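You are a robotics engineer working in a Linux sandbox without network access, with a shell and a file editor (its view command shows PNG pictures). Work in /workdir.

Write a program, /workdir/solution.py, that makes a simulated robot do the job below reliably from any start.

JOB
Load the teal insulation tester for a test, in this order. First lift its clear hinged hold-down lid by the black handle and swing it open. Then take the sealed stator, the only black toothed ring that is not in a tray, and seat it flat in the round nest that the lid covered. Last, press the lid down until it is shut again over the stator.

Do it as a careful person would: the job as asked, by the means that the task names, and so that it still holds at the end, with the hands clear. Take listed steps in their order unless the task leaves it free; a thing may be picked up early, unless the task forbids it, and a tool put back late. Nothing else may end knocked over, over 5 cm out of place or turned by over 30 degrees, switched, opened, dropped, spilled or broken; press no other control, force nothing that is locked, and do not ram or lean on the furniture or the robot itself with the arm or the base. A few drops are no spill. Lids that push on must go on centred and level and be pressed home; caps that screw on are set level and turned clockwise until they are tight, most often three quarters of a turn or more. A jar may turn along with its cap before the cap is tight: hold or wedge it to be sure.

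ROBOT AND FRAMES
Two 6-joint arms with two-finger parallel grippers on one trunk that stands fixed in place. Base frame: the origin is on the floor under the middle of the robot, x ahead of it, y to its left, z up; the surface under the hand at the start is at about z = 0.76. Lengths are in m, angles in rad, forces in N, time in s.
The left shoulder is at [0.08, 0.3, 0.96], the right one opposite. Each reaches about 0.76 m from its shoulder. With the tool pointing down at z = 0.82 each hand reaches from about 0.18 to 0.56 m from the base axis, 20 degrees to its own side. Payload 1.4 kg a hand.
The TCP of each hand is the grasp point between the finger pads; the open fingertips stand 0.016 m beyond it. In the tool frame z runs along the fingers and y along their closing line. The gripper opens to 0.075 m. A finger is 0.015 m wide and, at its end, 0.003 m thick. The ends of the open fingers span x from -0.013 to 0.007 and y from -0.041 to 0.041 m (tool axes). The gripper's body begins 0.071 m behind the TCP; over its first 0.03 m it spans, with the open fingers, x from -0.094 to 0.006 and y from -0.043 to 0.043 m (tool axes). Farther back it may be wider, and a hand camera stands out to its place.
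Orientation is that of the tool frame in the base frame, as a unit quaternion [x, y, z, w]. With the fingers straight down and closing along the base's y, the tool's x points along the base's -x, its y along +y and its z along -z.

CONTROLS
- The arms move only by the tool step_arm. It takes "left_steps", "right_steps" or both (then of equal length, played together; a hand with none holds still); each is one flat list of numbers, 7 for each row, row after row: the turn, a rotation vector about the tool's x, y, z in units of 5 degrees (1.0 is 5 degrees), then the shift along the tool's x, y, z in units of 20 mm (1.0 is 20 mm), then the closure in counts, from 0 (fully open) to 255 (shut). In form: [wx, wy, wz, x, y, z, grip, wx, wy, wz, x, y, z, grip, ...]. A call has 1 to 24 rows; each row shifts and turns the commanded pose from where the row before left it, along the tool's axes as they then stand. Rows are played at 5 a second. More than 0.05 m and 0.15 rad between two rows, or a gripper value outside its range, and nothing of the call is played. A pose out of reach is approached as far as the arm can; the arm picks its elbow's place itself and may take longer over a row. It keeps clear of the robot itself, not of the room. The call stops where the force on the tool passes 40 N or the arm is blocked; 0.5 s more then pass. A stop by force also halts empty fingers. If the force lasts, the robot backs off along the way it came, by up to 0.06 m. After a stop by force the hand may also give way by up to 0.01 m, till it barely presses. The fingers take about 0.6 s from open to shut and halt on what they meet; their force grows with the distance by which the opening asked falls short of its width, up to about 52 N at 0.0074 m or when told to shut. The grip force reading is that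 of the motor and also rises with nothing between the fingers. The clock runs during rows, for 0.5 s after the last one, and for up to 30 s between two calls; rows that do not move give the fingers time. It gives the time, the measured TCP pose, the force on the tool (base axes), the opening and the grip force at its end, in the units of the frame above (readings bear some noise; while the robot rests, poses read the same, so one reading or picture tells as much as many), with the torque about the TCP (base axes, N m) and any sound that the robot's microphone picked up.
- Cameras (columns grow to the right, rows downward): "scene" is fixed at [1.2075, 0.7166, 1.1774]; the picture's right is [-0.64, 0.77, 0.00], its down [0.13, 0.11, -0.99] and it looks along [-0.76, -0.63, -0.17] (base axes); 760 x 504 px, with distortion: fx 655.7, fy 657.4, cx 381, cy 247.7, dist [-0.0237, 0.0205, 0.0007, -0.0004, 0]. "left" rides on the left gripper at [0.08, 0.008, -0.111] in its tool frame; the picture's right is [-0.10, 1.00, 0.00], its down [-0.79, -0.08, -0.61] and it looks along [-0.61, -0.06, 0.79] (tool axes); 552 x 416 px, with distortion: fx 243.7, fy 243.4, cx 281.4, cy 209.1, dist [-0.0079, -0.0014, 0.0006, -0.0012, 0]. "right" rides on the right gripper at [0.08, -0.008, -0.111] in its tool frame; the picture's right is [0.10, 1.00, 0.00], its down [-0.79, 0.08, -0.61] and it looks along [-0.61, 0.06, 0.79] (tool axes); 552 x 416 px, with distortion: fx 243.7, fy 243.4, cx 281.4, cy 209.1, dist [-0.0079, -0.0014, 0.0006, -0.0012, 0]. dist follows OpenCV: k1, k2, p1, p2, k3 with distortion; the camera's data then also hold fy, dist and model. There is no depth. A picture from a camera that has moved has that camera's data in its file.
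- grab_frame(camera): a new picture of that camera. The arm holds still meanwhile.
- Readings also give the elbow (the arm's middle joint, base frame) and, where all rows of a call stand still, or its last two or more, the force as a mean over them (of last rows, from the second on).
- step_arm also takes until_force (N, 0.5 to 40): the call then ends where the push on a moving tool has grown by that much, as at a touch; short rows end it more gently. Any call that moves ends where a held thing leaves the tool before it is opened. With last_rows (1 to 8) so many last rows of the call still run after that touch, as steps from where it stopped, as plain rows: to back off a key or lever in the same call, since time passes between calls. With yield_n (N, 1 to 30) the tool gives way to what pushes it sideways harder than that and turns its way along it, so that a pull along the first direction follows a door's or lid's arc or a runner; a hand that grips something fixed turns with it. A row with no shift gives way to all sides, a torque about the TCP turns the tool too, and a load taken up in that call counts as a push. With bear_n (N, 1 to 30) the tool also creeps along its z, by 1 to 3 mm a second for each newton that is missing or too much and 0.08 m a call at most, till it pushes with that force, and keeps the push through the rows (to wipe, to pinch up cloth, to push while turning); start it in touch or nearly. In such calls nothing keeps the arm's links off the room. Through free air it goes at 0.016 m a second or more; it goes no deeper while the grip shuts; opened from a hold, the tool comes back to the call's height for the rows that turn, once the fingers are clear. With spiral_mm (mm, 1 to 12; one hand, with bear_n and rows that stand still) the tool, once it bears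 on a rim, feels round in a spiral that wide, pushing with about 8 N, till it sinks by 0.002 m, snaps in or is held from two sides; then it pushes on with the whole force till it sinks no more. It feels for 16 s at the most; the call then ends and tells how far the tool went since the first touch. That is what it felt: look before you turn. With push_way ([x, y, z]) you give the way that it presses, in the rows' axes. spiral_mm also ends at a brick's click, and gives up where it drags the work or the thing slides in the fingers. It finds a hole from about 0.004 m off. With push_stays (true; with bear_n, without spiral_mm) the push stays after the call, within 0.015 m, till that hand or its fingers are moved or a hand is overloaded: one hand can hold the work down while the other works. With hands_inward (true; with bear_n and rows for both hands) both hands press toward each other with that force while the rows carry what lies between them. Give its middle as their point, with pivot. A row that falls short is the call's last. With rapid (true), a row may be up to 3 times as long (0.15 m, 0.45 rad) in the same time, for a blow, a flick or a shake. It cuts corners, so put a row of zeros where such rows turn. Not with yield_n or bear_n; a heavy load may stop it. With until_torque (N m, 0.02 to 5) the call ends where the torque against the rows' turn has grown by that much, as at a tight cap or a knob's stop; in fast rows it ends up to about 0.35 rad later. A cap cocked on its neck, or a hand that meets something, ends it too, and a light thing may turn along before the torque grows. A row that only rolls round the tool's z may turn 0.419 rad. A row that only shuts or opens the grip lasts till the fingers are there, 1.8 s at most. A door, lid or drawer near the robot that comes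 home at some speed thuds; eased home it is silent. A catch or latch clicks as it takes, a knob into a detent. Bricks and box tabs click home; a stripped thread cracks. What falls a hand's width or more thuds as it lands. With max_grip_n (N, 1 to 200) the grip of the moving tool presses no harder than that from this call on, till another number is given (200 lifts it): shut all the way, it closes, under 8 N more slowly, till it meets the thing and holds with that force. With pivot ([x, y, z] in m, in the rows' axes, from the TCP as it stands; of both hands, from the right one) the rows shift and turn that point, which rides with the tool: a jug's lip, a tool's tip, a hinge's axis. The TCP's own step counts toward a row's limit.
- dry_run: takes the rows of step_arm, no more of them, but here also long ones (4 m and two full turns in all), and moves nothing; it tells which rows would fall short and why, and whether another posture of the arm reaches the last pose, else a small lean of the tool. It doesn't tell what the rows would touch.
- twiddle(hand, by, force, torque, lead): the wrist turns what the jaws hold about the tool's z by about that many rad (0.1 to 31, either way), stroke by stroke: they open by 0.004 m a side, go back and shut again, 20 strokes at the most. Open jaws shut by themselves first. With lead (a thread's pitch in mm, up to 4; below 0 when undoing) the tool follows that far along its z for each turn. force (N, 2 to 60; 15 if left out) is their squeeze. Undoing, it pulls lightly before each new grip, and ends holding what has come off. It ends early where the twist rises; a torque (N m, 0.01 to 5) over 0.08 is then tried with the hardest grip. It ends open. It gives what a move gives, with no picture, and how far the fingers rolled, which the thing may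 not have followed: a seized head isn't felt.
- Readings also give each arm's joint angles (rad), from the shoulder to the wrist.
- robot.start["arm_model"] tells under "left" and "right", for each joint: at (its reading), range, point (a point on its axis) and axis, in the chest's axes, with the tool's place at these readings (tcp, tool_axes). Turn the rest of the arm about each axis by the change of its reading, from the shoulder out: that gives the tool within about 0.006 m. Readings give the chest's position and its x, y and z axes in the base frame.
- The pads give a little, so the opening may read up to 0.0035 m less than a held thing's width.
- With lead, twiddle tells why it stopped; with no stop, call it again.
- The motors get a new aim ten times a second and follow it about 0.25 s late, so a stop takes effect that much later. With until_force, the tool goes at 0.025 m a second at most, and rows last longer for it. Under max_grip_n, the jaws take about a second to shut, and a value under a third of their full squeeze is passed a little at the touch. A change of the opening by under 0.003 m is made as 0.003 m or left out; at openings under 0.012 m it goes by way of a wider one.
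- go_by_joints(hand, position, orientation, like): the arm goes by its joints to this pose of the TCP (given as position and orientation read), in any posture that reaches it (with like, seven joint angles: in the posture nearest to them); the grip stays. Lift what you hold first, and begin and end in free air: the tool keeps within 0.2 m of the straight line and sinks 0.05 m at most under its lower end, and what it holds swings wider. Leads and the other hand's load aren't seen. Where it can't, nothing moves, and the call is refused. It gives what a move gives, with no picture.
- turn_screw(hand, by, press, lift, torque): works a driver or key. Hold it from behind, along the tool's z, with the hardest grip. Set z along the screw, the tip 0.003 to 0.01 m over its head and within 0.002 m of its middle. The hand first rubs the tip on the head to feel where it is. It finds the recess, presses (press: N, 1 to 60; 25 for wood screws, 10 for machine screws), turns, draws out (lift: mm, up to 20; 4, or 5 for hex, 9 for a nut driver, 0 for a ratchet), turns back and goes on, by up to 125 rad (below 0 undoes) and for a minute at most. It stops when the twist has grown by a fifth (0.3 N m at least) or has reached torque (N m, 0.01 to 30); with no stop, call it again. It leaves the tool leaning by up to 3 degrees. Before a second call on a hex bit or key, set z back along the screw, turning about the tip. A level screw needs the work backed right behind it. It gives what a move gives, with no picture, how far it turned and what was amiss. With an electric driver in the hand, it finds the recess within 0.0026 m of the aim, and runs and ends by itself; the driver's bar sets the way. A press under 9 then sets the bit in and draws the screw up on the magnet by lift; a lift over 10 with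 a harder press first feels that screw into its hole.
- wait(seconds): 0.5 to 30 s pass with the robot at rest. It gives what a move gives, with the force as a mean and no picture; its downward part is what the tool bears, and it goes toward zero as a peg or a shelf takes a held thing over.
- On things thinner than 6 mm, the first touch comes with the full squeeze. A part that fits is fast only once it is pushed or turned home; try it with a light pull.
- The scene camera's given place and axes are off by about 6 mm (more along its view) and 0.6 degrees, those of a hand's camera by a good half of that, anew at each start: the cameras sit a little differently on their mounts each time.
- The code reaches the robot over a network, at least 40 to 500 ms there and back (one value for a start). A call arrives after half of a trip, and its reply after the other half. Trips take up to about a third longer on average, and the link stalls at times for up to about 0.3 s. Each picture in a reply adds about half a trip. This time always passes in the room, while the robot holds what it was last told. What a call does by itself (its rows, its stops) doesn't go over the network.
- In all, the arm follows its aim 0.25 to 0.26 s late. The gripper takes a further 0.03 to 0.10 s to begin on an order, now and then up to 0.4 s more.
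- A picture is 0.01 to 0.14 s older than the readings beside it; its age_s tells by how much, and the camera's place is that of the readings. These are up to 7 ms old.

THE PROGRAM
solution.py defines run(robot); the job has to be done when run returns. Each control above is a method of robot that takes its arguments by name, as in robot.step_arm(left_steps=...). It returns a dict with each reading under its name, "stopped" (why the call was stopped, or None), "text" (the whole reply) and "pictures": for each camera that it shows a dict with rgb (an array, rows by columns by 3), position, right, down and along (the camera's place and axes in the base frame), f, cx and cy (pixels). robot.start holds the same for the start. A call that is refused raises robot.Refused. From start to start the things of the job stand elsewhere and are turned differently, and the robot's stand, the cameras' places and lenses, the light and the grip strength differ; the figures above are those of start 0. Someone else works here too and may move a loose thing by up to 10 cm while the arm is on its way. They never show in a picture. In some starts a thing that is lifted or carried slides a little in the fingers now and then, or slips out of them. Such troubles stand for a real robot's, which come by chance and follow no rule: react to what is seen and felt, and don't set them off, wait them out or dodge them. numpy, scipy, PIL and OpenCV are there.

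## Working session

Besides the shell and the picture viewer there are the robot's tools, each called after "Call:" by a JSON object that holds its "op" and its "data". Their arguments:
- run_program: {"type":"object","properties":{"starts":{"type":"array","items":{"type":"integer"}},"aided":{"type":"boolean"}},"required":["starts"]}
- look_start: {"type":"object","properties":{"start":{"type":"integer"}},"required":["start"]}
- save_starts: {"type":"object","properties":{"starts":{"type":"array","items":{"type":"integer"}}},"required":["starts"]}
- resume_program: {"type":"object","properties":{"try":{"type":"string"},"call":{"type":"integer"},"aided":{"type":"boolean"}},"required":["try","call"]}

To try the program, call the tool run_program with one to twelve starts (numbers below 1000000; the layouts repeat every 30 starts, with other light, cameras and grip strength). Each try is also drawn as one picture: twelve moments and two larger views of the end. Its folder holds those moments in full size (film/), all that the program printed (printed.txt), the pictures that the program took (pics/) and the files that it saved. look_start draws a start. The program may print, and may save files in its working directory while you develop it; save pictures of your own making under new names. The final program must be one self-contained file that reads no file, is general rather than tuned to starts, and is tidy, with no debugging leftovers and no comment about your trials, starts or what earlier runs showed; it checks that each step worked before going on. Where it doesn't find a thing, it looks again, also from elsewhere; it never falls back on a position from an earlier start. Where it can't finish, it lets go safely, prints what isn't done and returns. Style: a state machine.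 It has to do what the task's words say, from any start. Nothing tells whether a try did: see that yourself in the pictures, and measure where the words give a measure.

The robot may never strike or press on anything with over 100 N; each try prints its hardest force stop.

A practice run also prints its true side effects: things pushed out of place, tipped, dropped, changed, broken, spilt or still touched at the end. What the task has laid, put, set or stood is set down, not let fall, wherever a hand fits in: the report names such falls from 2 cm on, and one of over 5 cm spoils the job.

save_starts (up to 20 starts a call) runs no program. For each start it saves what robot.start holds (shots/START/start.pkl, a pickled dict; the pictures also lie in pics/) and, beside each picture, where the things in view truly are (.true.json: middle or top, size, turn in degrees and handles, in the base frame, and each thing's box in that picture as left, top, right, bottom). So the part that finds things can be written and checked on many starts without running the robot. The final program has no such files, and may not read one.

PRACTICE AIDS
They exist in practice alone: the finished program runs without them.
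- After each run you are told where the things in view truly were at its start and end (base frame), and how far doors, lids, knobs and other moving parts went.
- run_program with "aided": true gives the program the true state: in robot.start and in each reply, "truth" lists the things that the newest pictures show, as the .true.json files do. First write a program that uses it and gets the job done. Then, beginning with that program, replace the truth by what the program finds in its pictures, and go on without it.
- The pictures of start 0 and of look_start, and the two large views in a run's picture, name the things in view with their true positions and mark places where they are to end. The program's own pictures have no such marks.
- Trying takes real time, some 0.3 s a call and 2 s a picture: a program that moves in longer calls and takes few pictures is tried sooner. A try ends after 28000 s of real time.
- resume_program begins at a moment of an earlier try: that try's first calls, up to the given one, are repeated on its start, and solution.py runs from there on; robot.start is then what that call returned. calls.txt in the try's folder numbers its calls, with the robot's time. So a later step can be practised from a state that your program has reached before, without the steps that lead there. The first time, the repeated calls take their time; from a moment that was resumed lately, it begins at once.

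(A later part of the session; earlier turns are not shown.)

Call:
{"op": "run_program", "data": {"starts": [127,128,129,132,133,134,135,136,137,141,144,151], "aided": true}}

```text
start 127: the program ran to its end; ended at 343 s after 245 calls; force stops 0; side effects: none; picture: runs/019_start127/film.png
truly, at the start (base frame, m): tester lid middle [0.592, 0.065, 0.847], turned to -0.0 degrees (shut 0.0, open 95.0); sealed stator middle [0.422, -0.149, 0.773], turned -164.0 degrees; tester nest top [0.595, 0.065, 0.812], turned -90.0 degrees; pad of batch slips middle [0.375, 0.24, 0.764], turned -86.0 degrees; rubber stamp middle [0.36, 0.39, 0.799], turned -86.0 degrees; rag middle [0.38, -0.422, 0.769], its own corners [[0.3, -0.411, 0.761], [0.306, -0.497, 0.77], [0.468, -0.413, 0.766], [0.447, -0.359, 0.76]], 58% lying open; ink pad middle [0.535, 0.365, 0.768], turned -90.0 degrees; marker pen middle [0.52, 0.235, 0.769], turned -8.0 degrees; grooved block middle [0.36, -0.458, 0.765], turned -63.0 degrees; drip pan middle [0.577, -0.39, 0.768], turned -88.0 degrees; nozzle cap middle [0.57, -0.45, 0.784], turned -90.0 degrees; test button middle [0.56, -0.08, 0.814], slid to -0.0 (shut 0.0, open 0.004); contact pad middle [0.595, 0.065, 0.837], slid to -0.0 (shut 0.0, open 0.003); sealant tube middle [0.428, -0.585, 0.77], turned 122.0 degrees; tester power switch middle [0.608, -0.03, 0.822], turned to -0.0 degrees (shut 0.0, open 50.0); insulation tester cord middle [0.733, 0.27, 0.769]
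truly, at the end (base frame, m): tester lid middle [0.592, 0.065, 0.847], turned to 0.1 degrees (shut 0.0, open 95.0); sealed stator middle [0.596, 0.065, 0.825], turned -133.0 degrees; tester nest top [0.595, 0.065, 0.812], turned -90.0 degrees; rag middle [0.38, -0.422, 0.769], its own corners [[0.3, -0.411, 0.761], [0.306, -0.497, 0.77], [0.468, -0.413, 0.766], [0.447, -0.359, 0.76]], 58% lying open; grooved block middle [0.36, -0.458, 0.765], turned -63.0 degrees; pad of batch slips middle [0.375, 0.24, 0.764], turned -86.0 degrees; sealant tube middle [0.428, -0.585, 0.77], turned 122.0 degrees; ink pad middle [0.535, 0.365, 0.768], turned -90.0 degrees; marker pen middle [0.52, 0.235, 0.769], turned -8.0 degrees; nozzle cap middle [0.57, -0.45, 0.784], turned -90.0 degrees; drip pan middle [0.577, -0.39, 0.768], turned -88.0 degrees; bare stator middle [0.39, -0.754, 0.802], turned -90.0 degrees; contact pad middle [0.595, 0.065, 0.838], slid to 0.0009 (shut 0.0, open 0.003); bare stator middle [0.388, -0.756, 0.774], turned -109.0 degrees; bare stator middle [0.498, -0.756, 0.774], turned -58.0 degrees; insulation tester plug middle [0.76, 0.383, 0.835], turned 0.0 degrees
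truly, parts that move: tester lid turns from 0 (shut) to 95 (open) degrees: -0 at the start, -0 to 95 on the way, 0.1 at the end; test button slides from 0 (shut) to 4 (open) mm: -0 at the start, -0 to -0 on the way, -0 at the end; contact pad slides from 0 (shut) to 3 (open) mm: -0 at the start, -0 to 1 on the way, 0.9 at the end; tester power switch turns from 0 (shut) to 50 (open) degrees: -0 at the start, -0 to -0 on the way, -0 at the end; solvent spray trigger turns from 0 (shut) to 20 (open) degrees: -0 at the start, -0 to -0 on the way, -0 at the end
Done: the stator is seated and the lid is shut.

start 128: the program ran to its end; ended at 277 s after 204 calls; force stops 0; side effects: none; picture: runs/019_start128/film.png
truly, at the start (base frame, m): tester lid middle [0.492, 0.015, 0.847], turned to -0.0 degrees (shut 0.0, open 95.0); sealed stator middle [0.254, -0.23, 0.773], turned 56.0 degrees; tester nest top [0.495, 0.015, 0.812], turned -90.0 degrees; ink pad middle [0.435, 0.315, 0.768], turned -90.0 degrees; marker pen middle [0.42, 0.185, 0.769], turned -8.0 degrees; rubber stamp middle [0.26, 0.34, 0.799], turned -86.0 degrees; test button middle [0.46, -0.13, 0.814], slid to -0.0 (shut 0.0, open 0.004); drip pan middle [0.477, -0.44, 0.768], turned -88.0 degrees; pad of batch slips middle [0.275, 0.19, 0.764], turned -86.0 degrees; nozzle cap middle [0.47, -0.5, 0.784], turned -90.0 degrees; rag middle [0.28, -0.472, 0.769], its own corners [[0.2, -0.461, 0.761], [0.206, -0.547, 0.77], [0.368, -0.463, 0.766], [0.347, -0.409, 0.76]], 58% lying open; tester power switch middle [0.508, -0.08, 0.822], turned to -0.0 degrees (shut 0.0, open 50.0); insulation tester cord middle [0.633, 0.22, 0.769]; contact pad middle [0.495, 0.015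, 0.837], slid to -0.0 (shut 0.0, open 0.003); parts brush middle [0.67, -0.4, 0.777], turned -82.0 degrees; solvent spray middle [0.705, -0.265, 0.895], turned -82.0 degrees
truly, at the end (base frame, m): tester lid middle [0.492, 0.015, 0.847], turned to -0.0 degrees (shut 0.0, open 95.0); sealed stator middle [0.495, 0.014, 0.825], turned -180.0 degrees; tester nest top [0.495, 0.015, 0.812], turned -90.0 degrees; rag middle [0.28, -0.472, 0.769], its own corners [[0.2, -0.461, 0.761], [0.206, -0.547, 0.77], [0.368, -0.463, 0.766], [0.347, -0.409, 0.76]], 58% lying open; rubber stamp middle [0.26, 0.34, 0.799], turned -86.0 degrees; ink pad middle [0.435, 0.315, 0.768], turned -90.0 degrees; nozzle cap middle [0.47, -0.5, 0.784], turned -90.0 degrees; drip pan middle [0.477, -0.44, 0.768], turned -88.0 degrees; marker pen middle [0.42, 0.185, 0.769], turned -8.0 degrees; pad of batch slips middle [0.275, 0.19, 0.764], turned -86.0 degrees; sealant tube middle [0.328, -0.635, 0.77], turned 122.0 degrees; insulation tester plug middle [0.66, 0.333, 0.835], turned 0.0 degrees; contact pad middle [0.495, 0.015, 0.838], slid to 0.001 (shut 0.0, open 0.003); insulation tester cord middle [0.633, 0.22, 0.769]; parts brush middle [0.67, -0.4, 0.777], turned -82.0 degrees; test button middle [0.46, -0.13, 0.814], slid to -0.0 (shut 0.0, open 0.004)
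truly, parts that move: tester lid turns from 0 (shut) to 95 (open) degrees: -0 at the start, -0 to 95 on the way, -0 at the end; test button slides from 0 (shut) to 4 (open) mm: -0 at the start, -0 to -0 on the way, -0 at the end; tester power switch turns from 0 (shut) to 50 (open) degrees: -0 at the start, -0 to -0 on the way, -0 at the end; contact pad slides from 0 (shut) to 3 (open) mm: -0 at the start, -0 to 1 on the way, 1 at the end; solvent spray trigger turns from 0 (shut) to 20 (open) degrees: -0 at the start, -0 to -0 on the way, -0 at the end
Done: the stator is seated and the lid is shut.

start 129: the program ran to its end; ended at 229 s after 202 calls; force stops 0; side effects: none; picture: runs/019_start129/film.png
truly, at the start (base frame, m): tester lid middle [0.542, 0.115, 0.847], turned to -0.0 degrees (shut 0.0, open 95.0); sealed stator middle [0.357, 0.061, 0.773], turned 170.0 degrees; tester nest top [0.545, 0.115, 0.812], turned -90.0 degrees; marker pen middle [0.47, 0.285, 0.769], turned -8.0 degrees; pad of batch slips middle [0.325, 0.29, 0.764], turned -86.0 degrees; rag middle [0.33, -0.372, 0.769], its own corners [[0.25, -0.361, 0.761], [0.256, -0.447, 0.77], [0.418, -0.363, 0.766], [0.397, -0.309, 0.76]], 58% lying open; ink pad middle [0.485, 0.415, 0.768], turned -90.0 degrees; grooved block middle [0.31, -0.408, 0.765], turned -63.0 degrees; drip pan middle [0.527, -0.34, 0.768], turned -88.0 degrees; rubber stamp middle [0.31, 0.44, 0.799], turned -86.0 degrees; contact pad middle [0.545, 0.115, 0.837], slid to -0.0 (shut 0.0, open 0.003); sealant tube middle [0.378, -0.535, 0.77], turned 122.0 degrees; test button middle [0.51, -0.03, 0.814], slid to -0.0 (shut 0.0, open 0.004); insulation tester cord middle [0.683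, 0.32, 0.769]; insulation tester middle [0.58, 0.06, 0.827], turned -90.0 degrees; tester power switch middle [0.558, 0.02, 0.822], turned to -0.0 degrees (shut 0.0, open 50.0)
truly, at the end (base frame, m): tester lid middle [0.542, 0.115, 0.847], turned to 0.2 degrees (shut 0.0, open 95.0); sealed stator middle [0.545, 0.116, 0.825], turned -140.0 degrees; tester nest top [0.545, 0.115, 0.812], turned -90.0 degrees; pad of batch slips middle [0.325, 0.29, 0.764], turned -86.0 degrees; sealant tube middle [0.378, -0.535, 0.77], turned 122.0 degrees; rag middle [0.33, -0.372, 0.769], its own corners [[0.25, -0.361, 0.761], [0.256, -0.447, 0.77], [0.418, -0.363, 0.766], [0.397, -0.309, 0.76]], 58% lying open; marker pen middle [0.47, 0.285, 0.769], turned -8.0 degrees; rubber stamp middle [0.31, 0.44, 0.799], turned -86.0 degrees; ink pad middle [0.485, 0.415, 0.768], turned -90.0 degrees; nozzle cap middle [0.52, -0.4, 0.784], turned -90.0 degrees; bare stator middle [0.34, -0.704, 0.802], turned -90.0 degrees; contact pad middle [0.545, 0.115, 0.838], slid to 0.0008 (shut 0.0, open 0.003); drip pan middle [0.527, -0.34, 0.768], turned -88.0 degrees; bare stator middle [0.338, -0.706, 0.774], turned -109.0 degrees; bare stator middle [0.448, -0.706, 0.774], turned -58.0 degrees; bare stator middle [0.56, -0.705, 0.802], turned 160.0 degrees
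truly, parts that move: tester lid turns from 0 (shut) to 95 (open) degrees: -0 at the start, -0 to 95 on the way, 0.2 at the end; contact pad slides from 0 (shut) to 3 (open) mm: -0 at the start, -0 to 1 on the way, 0.8 at the end; test button slides from 0 (shut) to 4 (open) mm: -0 at the start, -0 to -0 on the way, -0 at the end; tester power switch turns from 0 (shut) to 50 (open) degrees: -0 at the start, -0 to -0 on the way, -0 at the end; solvent spray trigger turns from 0 (shut) to 20 (open) degrees: -0 at the start, -0 to -0 on the way, -0 at the end
Done: the stator is seated and the lid is shut.

start 132: the program ran to its end; ended at 216 s after 159 calls; force stops 0; side effects: none; picture: runs/019_start132/film.png
truly, at the start (base frame, m): tester lid middle [0.592, 0.065, 0.847], turned to -0.0 degrees (shut 0.0, open 95.0); sealed stator middle [0.367, -0.08, 0.773], turned -42.0 degrees; tester nest top [0.595, 0.065, 0.812], turned -90.0 degrees; pad of batch slips middle [0.375, 0.24, 0.764], turned -86.0 degrees; rubber stamp middle [0.36, 0.39, 0.799], turned -86.0 degrees; rag middle [0.38, -0.422, 0.769], its own corners [[0.3, -0.411, 0.761], [0.306, -0.497, 0.77], [0.468, -0.413, 0.766], [0.447, -0.359, 0.76]], 58% lying open; ink pad middle [0.535, 0.365, 0.768], turned -90.0 degrees; marker pen middle [0.52, 0.235, 0.769], turned -8.0 degrees; grooved block middle [0.36, -0.458, 0.765], turned -63.0 degrees; drip pan middle [0.577, -0.39, 0.768], turned -88.0 degrees; nozzle cap middle [0.57, -0.45, 0.784], turned -90.0 degrees; test button middle [0.56, -0.08, 0.814], slid to -0.0 (shut 0.0, open 0.004); contact pad middle [0.595, 0.065, 0.837], slid to -0.0 (shut 0.0, open 0.003); sealant tube middle [0.428, -0.585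, 0.77], turned 122.0 degrees; tester power switch middle [0.608, -0.03, 0.822], turned to -0.0 degrees (shut 0.0, open 50.0); insulation tester cord middle [0.733, 0.27, 0.769]
truly, at the end (base frame, m): tester lid middle [0.592, 0.065, 0.847], turned to -0.0 degrees (shut 0.0, open 95.0); sealed stator middle [0.594, 0.066, 0.825], turned -8.0 degrees; tester nest top [0.595, 0.065, 0.812], turned -90.0 degrees; grooved block middle [0.36, -0.458, 0.765], turned -63.0 degrees; rag middle [0.38, -0.422, 0.769], its own corners [[0.3, -0.411, 0.761], [0.306, -0.497, 0.77], [0.468, -0.413, 0.766], [0.447, -0.359, 0.76]], 58% lying open; rubber stamp middle [0.36, 0.39, 0.799], turned -86.0 degrees; pad of batch slips middle [0.375, 0.24, 0.764], turned -86.0 degrees; sealant tube middle [0.428, -0.585, 0.77], turned 122.0 degrees; ink pad middle [0.535, 0.365, 0.768], turned -90.0 degrees; marker pen middle [0.52, 0.235, 0.769], turned -8.0 degrees; nozzle cap middle [0.57, -0.45, 0.784], turned -90.0 degrees; drip pan middle [0.577, -0.39, 0.768], turned -88.0 degrees; bare stator middle [0.39, -0.754, 0.802], turned -90.0 degrees; bare stator middle [0.388, -0.756, 0.774], turned -109.0 degrees; contact pad middle [0.595, 0.065, 0.838], slid to 0.001 (shut 0.0, open 0.003); bare stator middle [0.498, -0.756, 0.774], turned -58.0 degrees
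truly, parts that move: tester lid turns from 0 (shut) to 95 (open) degrees: -0 at the start, -0 to 95 on the way, -0 at the end; test button slides from 0 (shut) to 4 (open) mm: -0 at the start, -0 to -0 on the way, -0 at the end; contact pad slides from 0 (shut) to 3 (open) mm: -0 at the start, -0 to 1 on the way, 1 at the end; tester power switch turns from 0 (shut) to 50 (open) degrees: -0 at the start, -0 to -0 on the way, -0 at the end; solvent spray trigger turns from 0 (shut) to 20 (open) degrees: -0 at the start, -0 to -0 on the way, -0 at the end
Done: the stator is seated and the lid is shut.

start 133: the program ran to its end; ended at 417 s after 322 calls; force stops 0; side effects: none; picture: runs/019_start133/film.png
truly, at the start (base frame, m): tester lid middle [0.542, 0.065, 0.847], turned to -0.0 degrees (shut 0.0, open 95.0); sealed stator middle [0.294, -0.096, 0.773], turned -5.0 degrees; tester nest top [0.545, 0.065, 0.812], turned -90.0 degrees; ink pad middle [0.485, 0.365, 0.768], turned -90.0 degrees; marker pen middle [0.47, 0.235, 0.769], turned -8.0 degrees; pad of batch slips middle [0.325, 0.24, 0.764], turned -86.0 degrees; rubber stamp middle [0.31, 0.39, 0.799], turned -86.0 degrees; rag middle [0.33, -0.422, 0.769], its own corners [[0.25, -0.411, 0.761], [0.256, -0.497, 0.77], [0.418, -0.413, 0.766], [0.397, -0.359, 0.76]], 58% lying open; drip pan middle [0.527, -0.39, 0.768], turned -88.0 degrees; grooved block middle [0.31, -0.458, 0.765], turned -63.0 degrees; nozzle cap middle [0.52, -0.45, 0.784], turned -90.0 degrees; test button middle [0.51, -0.08, 0.814], slid to -0.0 (shut 0.0, open 0.004); contact pad middle [0.545, 0.065, 0.837], slid to -0.0 (shut 0.0, open 0.003); insulation tester cord middle [0.683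, 0.27, 0.769]; sealant tube middle [0.378, -0.585, 0.77], turned 122.0 degrees; tester power switch middle [0.558, -0.03, 0.822], turned to -0.0 degrees (shut 0.0, open 50.0)
truly, at the end (base frame, m): tester lid middle [0.541, 0.065, 0.847], turned to -0.0 degrees (shut 0.0, open 95.0); sealed stator middle [0.545, 0.066, 0.825], turned 132.0 degrees; tester nest top [0.545, 0.065, 0.812], turned -90.0 degrees; rag middle [0.33, -0.422, 0.769], its own corners [[0.25, -0.411, 0.761], [0.256, -0.497, 0.77], [0.418, -0.413, 0.766], [0.397, -0.359, 0.76]], 58% lying open; rubber stamp middle [0.31, 0.39, 0.799], turned -86.0 degrees; grooved block middle [0.31, -0.458, 0.765], turned -63.0 degrees; pad of batch slips middle [0.325, 0.24, 0.764], turned -86.0 degrees; ink pad middle [0.485, 0.365, 0.768], turned -90.0 degrees; sealant tube middle [0.378, -0.585, 0.77], turned 122.0 degrees; marker pen middle [0.47, 0.235, 0.769], turned -8.0 degrees; nozzle cap middle [0.52, -0.45, 0.784], turned -90.0 degrees; drip pan middle [0.527, -0.39, 0.768], turned -88.0 degrees; bare stator middle [0.34, -0.754, 0.802], turned -90.0 degrees; contact pad middle [0.545, 0.065, 0.838], slid to 0.001 (shut 0.0, open 0.003); bare stator middle [0.338, -0.756, 0.774], turned -109.0 degrees; bare stator middle [0.448, -0.756, 0.774], turned -58.0 degrees
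truly, parts that move: tester lid turns from 0 (shut) to 95 (open) degrees: -0 at the start, -0 to 95 on the way, -0 at the end; test button slides from 0 (shut) to 4 (open) mm: -0 at the start, -0 to -0 on the way, -0 at the end; contact pad slides from 0 (shut) to 3 (open) mm: -0 at the start, -0 to 1 on the way, 1 at the end; tester power switch turns from 0 (shut) to 50 (open) degrees: -0 at the start, -0 to -0 on the way, -0 at the end; solvent spray trigger turns from 0 (shut) to 20 (open) degrees: -0 at the start, -0 to -0 on the way, -0 at the end; tool drawer slides from 0 (shut) to 300 (open) mm: 0 at the start, 0 to 0 on the way, 0 at the end
Done: the stator is seated and the lid is shut.

start 134: the program ran to its end; ended at 201 s after 160 calls; force stops 0; side effects: none; picture: runs/019_start134/film.png
truly, at the start (base frame, m): tester lid middle [0.492, 0.065, 0.847], turned to -0.0 degrees (shut 0.0, open 95.0); sealed stator middle [0.235, -0.048, 0.773], turned -104.0 degrees; tester nest top [0.495, 0.065, 0.812], turned -90.0 degrees; marker pen middle [0.42, 0.235, 0.769], turned -8.0 degrees; ink pad middle [0.435, 0.365, 0.768], turned -90.0 degrees; drip pan middle [0.477, -0.39, 0.768], turned -88.0 degrees; pad of batch slips middle [0.275, 0.24, 0.764], turned -86.0 degrees; rubber stamp middle [0.26, 0.39, 0.799], turned -86.0 degrees; nozzle cap middle [0.47, -0.45, 0.784], turned -90.0 degrees; rag middle [0.28, -0.422, 0.769], its own corners [[0.2, -0.411, 0.761], [0.206, -0.497, 0.77], [0.368, -0.413, 0.766], [0.347, -0.359, 0.76]], 58% lying open; test button middle [0.46, -0.08, 0.814], slid to -0.0 (shut 0.0, open 0.004); contact pad middle [0.495, 0.065, 0.837], slid to -0.0 (shut 0.0, open 0.003);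 insulation tester cord middle [0.633, 0.27, 0.769]; tester power switch middle [0.508, -0.03, 0.822], turned to -0.0 degrees (shut 0.0, open 50.0); solvent spray middle [0.705, -0.215, 0.895], turned -82.0 degrees; sealant tube middle [0.328, -0.585, 0.77], turned 122.0 degrees
truly, at the end (base frame, m): tester lid middle [0.492, 0.065, 0.847], turned to -0.0 degrees (shut 0.0, open 95.0); sealed stator middle [0.494, 0.065, 0.825], turned -7.0 degrees; tester nest top [0.495, 0.065, 0.812], turned -90.0 degrees; rag middle [0.28, -0.422, 0.769], its own corners [[0.2, -0.411, 0.761], [0.206, -0.497, 0.77], [0.368, -0.413, 0.766], [0.347, -0.359, 0.76]], 58% lying open; ink pad middle [0.435, 0.365, 0.768], turned -90.0 degrees; nozzle cap middle [0.47, -0.45, 0.784], turned -90.0 degrees; rubber stamp middle [0.26, 0.39, 0.799], turned -86.0 degrees; marker pen middle [0.42, 0.235, 0.769], turned -8.0 degrees; pad of batch slips middle [0.275, 0.24, 0.764], turned -86.0 degrees; sealant tube middle [0.328, -0.585, 0.77], turned 122.0 degrees; drip pan middle [0.477, -0.39, 0.768], turned -88.0 degrees; contact pad middle [0.495, 0.065, 0.838], slid to 0.001 (shut 0.0, open 0.003); insulation tester plug middle [0.66, 0.383, 0.835], turned 0.0 degrees; insulation tester cord middle [0.633, 0.27, 0.769]; bare stator middle [0.29, -0.754, 0.802], turned -90.0 degrees; bare stator middle [0.398, -0.756, 0.774], turned -58.0 degrees
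truly, parts that move: tester lid turns from 0 (shut) to 95 (open) degrees: -0 at the start, -0 to 95 on the way, -0 at the end; test button slides from 0 (shut) to 4 (open) mm: -0 at the start, -0 to -0 on the way, -0 at the end; contact pad slides from 0 (shut) to 3 (open) mm: -0 at the start, -0 to 1 on the way, 1 at the end; tester power switch turns from 0 (shut) to 50 (open) degrees: -0 at the start, -0 to -0 on the way, -0 at the end; solvent spray trigger turns from 0 (shut) to 20 (open) degrees: -0 at the start, -0 to -0 on the way, -0 at the end
Done: the stator is seated and the lid is shut.

start 135: the program ran to its end; ended at 181 s after 153 calls; force stops 0; side effects: none; picture: runs/019_start135/film.png
truly, at the start (base frame, m): tester lid middle [0.542, 0.065, 0.847], turned to -0.0 degrees (shut 0.0, open 95.0); sealed stator middle [0.342, -0.161, 0.773], turned -95.0 degrees; tester nest top [0.545, 0.065, 0.812], turned -90.0 degrees; pad of batch slips middle [0.325, 0.24, 0.764], turned -86.0 degrees; marker pen middle [0.47, 0.235, 0.769], turned -8.0 degrees; ink pad middle [0.485, 0.365, 0.768], turned -90.0 degrees; rubber stamp middle [0.31, 0.39, 0.799], turned -86.0 degrees; rag middle [0.33, -0.422, 0.769], its own corners [[0.25, -0.411, 0.761], [0.256, -0.497, 0.77], [0.418, -0.413, 0.766], [0.397, -0.359, 0.76]], 58% lying open; drip pan middle [0.527, -0.39, 0.768], turned -88.0 degrees; grooved block middle [0.31, -0.458, 0.765], turned -63.0 degrees; nozzle cap middle [0.52, -0.45, 0.784], turned -90.0 degrees; test button middle [0.51, -0.08, 0.814], slid to -0.0 (shut 0.0, open 0.004); contact pad middle [0.545, 0.065, 0.837], slid to -0.0 (shut 0.0, open 0.003); insulation tester cord middle [0.683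, 0.27, 0.769]; sealant tube middle [0.378, -0.585, 0.77], turned 122.0 degrees; tester power switch middle [0.558, -0.03, 0.822], turned to -0.0 degrees (shut 0.0, open 50.0)
truly, at the end (base frame, m): tester lid middle [0.542, 0.065, 0.847], turned to -0.0 degrees (shut 0.0, open 95.0); sealed stator middle [0.544, 0.065, 0.825], turned -56.0 degrees; tester nest top [0.545, 0.065, 0.812], turned -90.0 degrees; rag middle [0.33, -0.422, 0.769], its own corners [[0.25, -0.411, 0.761], [0.256, -0.497, 0.77], [0.418, -0.413, 0.766], [0.397, -0.359, 0.76]], 58% lying open; rubber stamp middle [0.31, 0.39, 0.799], turned -86.0 degrees; grooved block middle [0.31, -0.458, 0.765], turned -63.0 degrees; pad of batch slips middle [0.325, 0.24, 0.764], turned -86.0 degrees; ink pad middle [0.485, 0.365, 0.768], turned -90.0 degrees; marker pen middle [0.47, 0.235, 0.769], turned -8.0 degrees; sealant tube middle [0.378, -0.585, 0.77], turned 122.0 degrees; nozzle cap middle [0.52, -0.45, 0.784], turned -90.0 degrees; drip pan middle [0.527, -0.39, 0.768], turned -88.0 degrees; contact pad middle [0.545, 0.065, 0.838], slid to 0.001 (shut 0.0, open 0.003); bare stator middle [0.34, -0.754, 0.802], turned -90.0 degrees; bare stator middle [0.338, -0.756, 0.774], turned -109.0 degrees; insulation tester plug middle [0.71, 0.383, 0.835], turned 0.0 degrees
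truly, parts that move: tester lid turns from 0 (shut) to 95 (open) degrees: -0 at the start, -0 to 95 on the way, -0 at the end; test button slides from 0 (shut) to 4 (open) mm: -0 at the start, -0 to -0 on the way, -0 at the end; contact pad slides from 0 (shut) to 3 (open) mm: -0 at the start, -0 to 1 on the way, 1 at the end; tester power switch turns from 0 (shut) to 50 (open) degrees: -0 at the start, -0 to -0 on the way, -0 at the end; solvent spray trigger turns from 0 (shut) to 20 (open) degrees: -0 at the start, -0 to -0 on the way, -0 at the end
Done: the stator is seated and the lid is shut.

start 136: the program ran to its end; ended at 173 s after 154 calls; force stops 0; side effects: none; picture: runs/019_start136/film.png
truly, at the start (base frame, m): tester lid middle [0.592, 0.065, 0.847], turned to -0.0 degrees (shut 0.0, open 95.0); sealed stator middle [0.445, 0.022, 0.773], turned -168.0 degrees; tester nest top [0.595, 0.065, 0.812], turned -90.0 degrees; rubber stamp middle [0.36, 0.39, 0.799], turned -86.0 degrees; pad of batch slips middle [0.375, 0.24, 0.764], turned -86.0 degrees; rag middle [0.38, -0.422, 0.769], its own corners [[0.3, -0.411, 0.761], [0.306, -0.497, 0.77], [0.468, -0.413, 0.766], [0.447, -0.359, 0.76]], 58% lying open; ink pad middle [0.535, 0.365, 0.768], turned -90.0 degrees; marker pen middle [0.52, 0.235, 0.769], turned -8.0 degrees; grooved block middle [0.36, -0.458, 0.765], turned -63.0 degrees; drip pan middle [0.577, -0.39, 0.768], turned -88.0 degrees; test button middle [0.56, -0.08, 0.814], slid to -0.0 (shut 0.0, open 0.004); sealant tube middle [0.428, -0.585, 0.77], turned 122.0 degrees; contact pad middle [0.595, 0.065, 0.837], slid to -0.0 (shut 0.0, open 0.003); tester power switch middle [0.608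, -0.03, 0.822], turned to -0.0 degrees (shut 0.0, open 50.0); insulation tester cord middle [0.733, 0.27, 0.769]; insulation tester plug middle [0.76, 0.383, 0.835], turned 0.0 degrees
truly, at the end (base frame, m): tester lid middle [0.592, 0.065, 0.847], turned to -0.0 degrees (shut 0.0, open 95.0); sealed stator middle [0.596, 0.065, 0.825], turned 177.0 degrees; tester nest top [0.595, 0.065, 0.812], turned -90.0 degrees; rag middle [0.38, -0.422, 0.769], its own corners [[0.3, -0.411, 0.761], [0.306, -0.497, 0.77], [0.468, -0.413, 0.766], [0.447, -0.359, 0.76]], 58% lying open; grooved block middle [0.36, -0.458, 0.765], turned -63.0 degrees; rubber stamp middle [0.36, 0.39, 0.799], turned -86.0 degrees; pad of batch slips middle [0.375, 0.24, 0.764], turned -86.0 degrees; sealant tube middle [0.428, -0.585, 0.77], turned 122.0 degrees; ink pad middle [0.535, 0.365, 0.768], turned -90.0 degrees; marker pen middle [0.52, 0.235, 0.769], turned -8.0 degrees; nozzle cap middle [0.57, -0.45, 0.784], turned -90.0 degrees; drip pan middle [0.577, -0.39, 0.768], turned -88.0 degrees; bare stator middle [0.39, -0.754, 0.802], turned -90.0 degrees; bare stator middle [0.388, -0.756, 0.774], turned -109.0 degrees; contact pad middle [0.595, 0.065, 0.838], slid to 0.001 (shut 0.0, open 0.003); bare stator middle [0.498, -0.756, 0.774], turned -58.0 degrees
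truly, parts that move: tester lid turns from 0 (shut) to 95 (open) degrees: -0 at the start, -0 to 95 on the way, -0 at the end; test button slides from 0 (shut) to 4 (open) mm: -0 at the start, -0 to -0 on the way, -0 at the end; contact pad slides from 0 (shut) to 3 (open) mm: -0 at the start, -0 to 1 on the way, 1 at the end; tester power switch turns from 0 (shut) to 50 (open) degrees: -0 at the start, -0 to -0 on the way, -0 at the end; solvent spray trigger turns from 0 (shut) to 20 (open) degrees: -0 at the start, -0 to -0 on the way, -0 at the end
Done: the stator is seated and the lid is shut.

start 137: the program ran to its end; ended at 197 s after 155 calls; force stops 0; side effects: none; picture: runs/019_start137/film.png
truly, at the start (base frame, m): tester lid middle [0.592, 0.015, 0.847], turned to -0.0 degrees (shut 0.0, open 95.0); sealed stator middle [0.376, -0.17, 0.773], turned -134.0 degrees; tester nest top [0.595, 0.015, 0.812], turned -90.0 degrees; rubber stamp middle [0.36, 0.34, 0.799], turned -86.0 degrees; pad of batch slips middle [0.375, 0.19, 0.764], turned -86.0 degrees; ink pad middle [0.535, 0.315, 0.768], turned -90.0 degrees; marker pen middle [0.52, 0.185, 0.769], turned -8.0 degrees; rag middle [0.38, -0.472, 0.769], its own corners [[0.3, -0.461, 0.761], [0.306, -0.547, 0.77], [0.468, -0.463, 0.766], [0.447, -0.409, 0.76]], 58% lying open; grooved block middle [0.36, -0.508, 0.765], turned -63.0 degrees; test button middle [0.56, -0.13, 0.814], slid to -0.0 (shut 0.0, open 0.004); drip pan middle [0.577, -0.44, 0.768], turned -88.0 degrees; nozzle cap middle [0.57, -0.5, 0.784], turned -90.0 degrees; tester power switch middle [0.608, -0.08, 0.822], turned to -0.0 degrees (shut 0.0, open 50.0); contact pad middle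 [0.595, 0.015, 0.837], slid to -0.0 (shut 0.0, open 0.003); sealant tube middle [0.428, -0.635, 0.77], turned 122.0 degrees; insulation tester cord middle [0.733, 0.22, 0.769]
truly, at the end (base frame, m): tester lid middle [0.592, 0.015, 0.847], turned to -0.0 degrees (shut 0.0, open 95.0); sealed stator middle [0.594, 0.016, 0.825], turned -97.0 degrees; tester nest top [0.595, 0.015, 0.812], turned -90.0 degrees; rubber stamp middle [0.36, 0.34, 0.799], turned -86.0 degrees; rag middle [0.38, -0.472, 0.769], its own corners [[0.3, -0.461, 0.761], [0.306, -0.547, 0.77], [0.468, -0.463, 0.766], [0.447, -0.409, 0.76]], 58% lying open; grooved block middle [0.36, -0.508, 0.765], turned -63.0 degrees; pad of batch slips middle [0.375, 0.19, 0.764], turned -86.0 degrees; ink pad middle [0.535, 0.315, 0.768], turned -90.0 degrees; sealant tube middle [0.428, -0.635, 0.77], turned 122.0 degrees; marker pen middle [0.52, 0.185, 0.769], turned -8.0 degrees; nozzle cap middle [0.57, -0.5, 0.784], turned -90.0 degrees; drip pan middle [0.577, -0.44, 0.768], turned -88.0 degrees; bare stator middle [0.39, -0.804, 0.802], turned -90.0 degrees; bare stator middle [0.388, -0.806, 0.774], turned -109.0 degrees; contact pad middle [0.595, 0.015, 0.838], slid to 0.001 (shut 0.0, open 0.003); insulation tester plug middle [0.76, 0.333, 0.835], turned 0.0 degrees
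truly, parts that move: tester lid turns from 0 (shut) to 95 (open) degrees: -0 at the start, -0 to 95 on the way, -0 at the end; test button slides from 0 (shut) to 4 (open) mm: -0 at the start, -0 to -0 on the way, -0 at the end; tester power switch turns from 0 (shut) to 50 (open) degrees: -0 at the start, -0 to -0 on the way, -0 at the end; contact pad slides from 0 (shut) to 3 (open) mm: -0 at the start, -0 to 1 on the way, 1 at the end; solvent spray trigger turns from 0 (shut) to 20 (open) degrees: -0 at the start, -0 to -0 on the way, -0 at the end
Done: the stator is seated and the lid is shut.

start 141: the program ran to its end; ended at 267 s after 194 calls; force stops 0; side effects: none; picture: runs/019_start141/film.png
truly, at the start (base frame, m): tester lid middle [0.542, 0.065, 0.847], turned to -0.0 degrees (shut 0.0, open 95.0); sealed stator middle [0.294, -0.195, 0.773], turned 180.0 degrees; tester nest top [0.545, 0.065, 0.812], turned -90.0 degrees; pad of batch slips middle [0.325, 0.24, 0.764], turned -86.0 degrees; ink pad middle [0.485, 0.365, 0.768], turned -90.0 degrees; marker pen middle [0.47, 0.235, 0.769], turned -8.0 degrees; rubber stamp middle [0.31, 0.39, 0.799], turned -86.0 degrees; rag middle [0.33, -0.422, 0.769], its own corners [[0.25, -0.411, 0.761], [0.256, -0.497, 0.77], [0.418, -0.413, 0.766], [0.397, -0.359, 0.76]], 58% lying open; drip pan middle [0.527, -0.39, 0.768], turned -88.0 degrees; grooved block middle [0.31, -0.458, 0.765], turned -63.0 degrees; nozzle cap middle [0.52, -0.45, 0.784], turned -90.0 degrees; test button middle [0.51, -0.08, 0.814], slid to -0.0 (shut 0.0, open 0.004); contact pad middle [0.545, 0.065, 0.837], slid to -0.0 (shut 0.0, open 0.003); insulation tester cord middle [0.683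, 0.27, 0.769]; sealant tube middle [0.378, -0.585, 0.77], turned 122.0 degrees; tester power switch middle [0.558, -0.03, 0.822], turned to -0.0 degrees (shut 0.0, open 50.0)
truly, at the end (base frame, m): tester lid middle [0.542, 0.065, 0.847], turned to -0.0 degrees (shut 0.0, open 95.0); sealed stator middle [0.545, 0.065, 0.825], turned 146.0 degrees; tester nest top [0.545, 0.065, 0.812], turned -90.0 degrees; rubber stamp middle [0.31, 0.39, 0.799], turned -86.0 degrees; rag middle [0.33, -0.422, 0.769], its own corners [[0.25, -0.411, 0.761], [0.256, -0.497, 0.77], [0.418, -0.413, 0.766], [0.397, -0.359, 0.76]], 58% lying open; grooved block middle [0.31, -0.458, 0.765], turned -63.0 degrees; pad of batch slips middle [0.325, 0.24, 0.764], turned -86.0 degrees; ink pad middle [0.485, 0.365, 0.768], turned -90.0 degrees; marker pen middle [0.47, 0.235, 0.769], turned -8.0 degrees; sealant tube middle [0.378, -0.585, 0.77], turned 122.0 degrees; nozzle cap middle [0.52, -0.45, 0.784], turned -90.0 degrees; drip pan middle [0.527, -0.39, 0.768], turned -88.0 degrees; contact pad middle [0.545, 0.065, 0.838], slid to 0.001 (shut 0.0, open 0.003); bare stator middle [0.34, -0.754, 0.802], turned -90.0 degrees; insulation tester plug middle [0.71, 0.383, 0.835], turned 0.0 degrees; bare stator middle [0.338, -0.756, 0.774], turned -109.0 degrees
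truly, parts that move: tester lid turns from 0 (shut) to 95 (open) degrees: -0 at the start, -0 to 95 on the way, -0 at the end; test button slides from 0 (shut) to 4 (open) mm: -0 at the start, -0 to -0 on the way, -0 at the end; contact pad slides from 0 (shut) to 3 (open) mm: -0 at the start, -0 to 1 on the way, 1 at the end; tester power switch turns from 0 (shut) to 50 (open) degrees: -0 at the start, -0 to -0 on the way, -0 at the end; solvent spray trigger turns from 0 (shut) to 20 (open) degrees: -0 at the start, -0 to -0 on the way, -0 at the end; tool drawer slides from 0 (shut) to 300 (open) mm: 0 at the start, 0 to 0 on the way, 0 at the end
Done: the stator is seated and the lid is shut.

start 144: the program ran to its end; ended at 222 s after 163 calls; force stops 0; side effects: none; picture: runs/019_start144/film.png
truly, at the start (base frame, m): tester lid middle [0.542, 0.015, 0.847], turned to -0.0 degrees (shut 0.0, open 95.0); sealed stator middle [0.331, -0.174, 0.773], turned 83.0 degrees; tester nest top [0.545, 0.015, 0.812], turned -90.0 degrees; rubber stamp middle [0.31, 0.34, 0.799], turned -86.0 degrees; ink pad middle [0.485, 0.315, 0.768], turned -90.0 degrees; pad of batch slips middle [0.325, 0.19, 0.764], turned -86.0 degrees; marker pen middle [0.47, 0.185, 0.769], turned -8.0 degrees; test button middle [0.51, -0.13, 0.814], slid to -0.0 (shut 0.0, open 0.004); rag middle [0.33, -0.472, 0.769], its own corners [[0.25, -0.461, 0.761], [0.256, -0.547, 0.77], [0.418, -0.463, 0.766], [0.397, -0.409, 0.76]], 58% lying open; drip pan middle [0.527, -0.44, 0.768], turned -88.0 degrees; grooved block middle [0.31, -0.508, 0.765], turned -63.0 degrees; nozzle cap middle [0.52, -0.5, 0.784], turned -90.0 degrees; tester power switch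 middle [0.558, -0.08, 0.822], turned to -0.0 degrees (shut 0.0, open 50.0); insulation tester cord middle [0.683, 0.22, 0.769]; contact pad middle [0.545, 0.015, 0.837], slid to -0.0 (shut 0.0, open 0.003); insulation tester middle [0.58, -0.04, 0.827], turned -90.0 degrees
truly, at the end (base frame, m): tester lid middle [0.542, 0.015, 0.847], turned to -0.0 degrees (shut 0.0, open 95.0); sealed stator middle [0.544, 0.015, 0.825], turned 9.0 degrees; tester nest top [0.545, 0.015, 0.812], turned -90.0 degrees; rubber stamp middle [0.31, 0.34, 0.799], turned -86.0 degrees; rag middle [0.33, -0.472, 0.769], its own corners [[0.25, -0.461, 0.761], [0.256, -0.547, 0.77], [0.418, -0.463, 0.766], [0.397, -0.409, 0.76]], 58% lying open; grooved block middle [0.31, -0.508, 0.765], turned -63.0 degrees; ink pad middle [0.485, 0.315, 0.768], turned -90.0 degrees; pad of batch slips middle [0.325, 0.19, 0.764], turned -86.0 degrees; nozzle cap middle [0.52, -0.5, 0.784], turned -90.0 degrees; marker pen middle [0.47, 0.185, 0.769], turned -8.0 degrees; drip pan middle [0.527, -0.44, 0.768], turned -88.0 degrees; sealant tube middle [0.378, -0.635, 0.77], turned 122.0 degrees; insulation tester plug middle [0.71, 0.333, 0.835], turned 0.0 degrees; contact pad middle [0.545, 0.015, 0.838], slid to 0.001 (shut 0.0, open 0.003); insulation tester cord middle [0.683, 0.22, 0.769]; test button middle [0.51, -0.13, 0.814], slid to -0.0 (shut 0.0, open 0.004)
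truly, parts that move: tester lid turns from 0 (shut) to 95 (open) degrees: -0 at the start, -0 to 95 on the way, -0 at the end; test button slides from 0 (shut) to 4 (open) mm: -0 at the start, -0 to -0 on the way, -0 at the end; tester power switch turns from 0 (shut) to 50 (open) degrees: -0 at the start, -0 to -0 on the way, -0 at the end; contact pad slides from 0 (shut) to 3 (open) mm: -0 at the start, -0 to 1 on the way, 1 at the end; solvent spray trigger turns from 0 (shut) to 20 (open) degrees: -0 at the start, -0 to -0 on the way, -0 at the end
Done: the stator is seated and the lid is shut.

start 151: the program ran to its end; ended at 429 s after 304 calls; force stops 0; side effects: none; picture: runs/019_start151/film.png
truly, at the start (base frame, m): tester lid middle [0.592, 0.065, 0.847], turned to -0.0 degrees (shut 0.0, open 95.0); sealed stator middle [0.441, -0.191, 0.773], turned 125.0 degrees; tester nest top [0.595, 0.065, 0.812], turned -90.0 degrees; pad of batch slips middle [0.375, 0.24, 0.764], turned -86.0 degrees; rubber stamp middle [0.36, 0.39, 0.799], turned -86.0 degrees; rag middle [0.38, -0.422, 0.769], its own corners [[0.3, -0.411, 0.761], [0.306, -0.497, 0.77], [0.468, -0.413, 0.766], [0.447, -0.359, 0.76]], 58% lying open; ink pad middle [0.535, 0.365, 0.768], turned -90.0 degrees; marker pen middle [0.52, 0.235, 0.769], turned -8.0 degrees; grooved block middle [0.36, -0.458, 0.765], turned -63.0 degrees; drip pan middle [0.577, -0.39, 0.768], turned -88.0 degrees; test button middle [0.56, -0.08, 0.814], slid to -0.0 (shut 0.0, open 0.004); contact pad middle [0.595, 0.065, 0.837], slid to -0.0 (shut 0.0, open 0.003); sealant tube middle [0.428, -0.585, 0.77], turned 122.0 degrees; tester power switch middle [0.608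, -0.03, 0.822], turned to -0.0 degrees (shut 0.0, open 50.0); insulation tester cord middle [0.733, 0.27, 0.769]; insulation tester plug middle [0.76, 0.383, 0.835], turned 0.0 degrees
truly, at the end (base frame, m): tester lid middle [0.592, 0.065, 0.847], turned to -0.0 degrees (shut 0.0, open 95.0); sealed stator middle [0.596, 0.064, 0.825], turned 99.0 degrees; tester nest top [0.595, 0.065, 0.812], turned -90.0 degrees; rubber stamp middle [0.36, 0.39, 0.799], turned -86.0 degrees; rag middle [0.38, -0.422, 0.769], its own corners [[0.3, -0.411, 0.761], [0.306, -0.497, 0.77], [0.468, -0.413, 0.766], [0.447, -0.359, 0.76]], 58% lying open; grooved block middle [0.36, -0.458, 0.765], turned -63.0 degrees; pad of batch slips middle [0.375, 0.24, 0.764], turned -86.0 degrees; sealant tube middle [0.428, -0.585, 0.77], turned 122.0 degrees; ink pad middle [0.535, 0.365, 0.768], turned -90.0 degrees; marker pen middle [0.52, 0.235, 0.769], turned -8.0 degrees; nozzle cap middle [0.57, -0.45, 0.784], turned -90.0 degrees; drip pan middle [0.577, -0.39, 0.768], turned -88.0 degrees; bare stator middle [0.39, -0.754, 0.802], turned -90.0 degrees; bare stator middle [0.388, -0.756, 0.774], turned -109.0 degrees; contact pad middle [0.595, 0.065, 0.838], slid to 0.001 (shut 0.0, open 0.003); bare stator middle [0.498, -0.756, 0.774], turned -58.0 degrees
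truly, parts that move: tester lid turns from 0 (shut) to 95 (open) degrees: -0 at the start, -0 to 95 on the way, -0 at the end; test button slides from 0 (shut) to 4 (open) mm: -0 at the start, -0 to -0 on the way, -0 at the end; contact pad slides from 0 (shut) to 3 (open) mm: -0 at the start, -0 to 1 on the way, 1 at the end; tester power switch turns from 0 (shut) to 50 (open) degrees: -0 at the start, -0 to -0 on the way, -0 at the end; solvent spray trigger turns from 0 (shut) to 20 (open) degrees: -0 at the start, -0 to -0 on the way, -0 at the end; tool drawer slides from 0 (shut) to 300 (open) mm: 0 at the start, 0 to 0 on the way, 0 at the end
Done: the stator is seated and the lid is shut.
```

```bash
cd /workdir/runs; cat > ../dev/hs.sh <<'EOF'
# hitches of a run with the stator's true place before each: sh hs.sh 019
for d in /workdir/runs/$1_*; do echo "### $(basename $d) $(grep -h 'MODE' $d/log.txt | cut -c4-) clicks $(grep -c click $d/log.txt)"; awk '/look#/{l=$0; sub(/^ +look#[0-9]+ [a-z_:0-9]* +/,"",l)} /^[A-Z_]+: |^While|Traceback|Not done/{print "   " substr($0,1,90) "  <" l ">"}' $d/log.txt; done
EOF
sh ../dev/hs.sh 019
```

```text
### 019_start127 MODE (-0.055, 0) clicks 1
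   GRASP_STATOR: the stator isn't where it was seen  <LID 95.0 ST [-167. -145.  760.] yaw 13.0 tilt 0>
   SEAT_STATOR: forced drop  <LID 95.0 ST [-63.   4. 810.] yaw 39.0 tilt 3>
   PRESS_LID: the left arm was stopped: out of reach  <LID 54.3 ST [  1.   0. 812.] yaw 2.0 tilt 0>
### 019_start128 MODE (-0.025, 0) clicks 1
   LIFT_LID: the left arm was stopped: out of reach  <LID -0.0 ST [-241. -245.  760.] yaw 11.0 tilt 0>
   While getting clear: the left arm was stopped: out of reach  <LID -0.0 ST [-241. -245.  760.] yaw 11.0 tilt 0>
   SEAT_STATOR: forced drop  <LID 95.0 ST [-28.   2. 821.] yaw 37.0 tilt 18>
### 019_start129 MODE (-0.012, 0) clicks 1
   SEAT_STATOR: forced drop  <LID 95.0 ST [-22.   2. 821.] yaw 43.0 tilt 20>
### 019_start132 MODE (0, 0) clicks 1
   GRASP_STATOR: the stator isn't where it was seen  <LID 95.0 ST [-197. -193.  760.] yaw 5.0 tilt 0>
   SEAT_STATOR: forced drop  <LID 95.0 ST [ -1.   1. 812.] yaw 37.0 tilt 0>
### 019_start133 MODE (-0.02, -0.012) clicks 1
   SEAT_STATOR: forced drop  <LID 95.0 ST [-23. -15. 821.] yaw 43.0 tilt 19>
   GRASP_STATOR: the stator isn't where it was seen  <LID 95.0 ST [-23. -15. 821.] yaw 43.0 tilt 19>
   GRASP_STATOR: the stator isn't where it was seen  <LID 95.0 ST [-23. -15. 821.] yaw 43.0 tilt 19>
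   GRASP_STATOR: the stator isn't where it was seen  <LID 95.0 ST [-23. -15. 821.] yaw 43.0 tilt 19>
   SEAT_STATOR: the stator doesn't sit in the fingers  <LID 95.0 ST [  7.  -3. 832.] yaw 4.0 tilt 19>
### 019_start134 MODE 1 clicks 1
### 019_start135 MODE 2 clicks 1
### 019_start136 MODE 1 clicks 1
### 019_start137 MODE 3 clicks 1
### 019_start141 MODE right clicks 1
   GRASP_STATOR: the stator isn't where it was seen  <LID 95.0 ST [-251. -260.  760.] yaw 0.0 tilt 0>
   GRASP_STATOR: the stator isn't where it was seen  <LID 95.0 ST [-251. -260.  760.] yaw 0.0 tilt 0>
### 019_start144 MODE right clicks 1
### 019_start151 MODE right clicks 1
   SEAT_STATOR: the right arm was stopped: stopped in row 7 (right hand): the held thing left  <LID 95.0 ST [-155. -256.  785.] yaw 34.0 tilt 0>
   SEAT_STATOR: the right arm was stopped: out of reach  <LID 95.0 ST [-54.   9. 863.] yaw 8.0 tilt 8>
   GRASP_STATOR: the stator isn't where it was seen  <LID 95.0 ST [-186.   53.  760.] yaw 29.0 tilt 0>
   SEAT_STATOR: the nest isn't seen  <LID 95.0 ST [ -4.  -2. 824.] yaw 7.0 tilt 5>
   While getting clear: the right arm was stopped: out of reach  <LID 95.0 ST [ -4.  -2. 824.] yaw 7.0 tilt 5>
```

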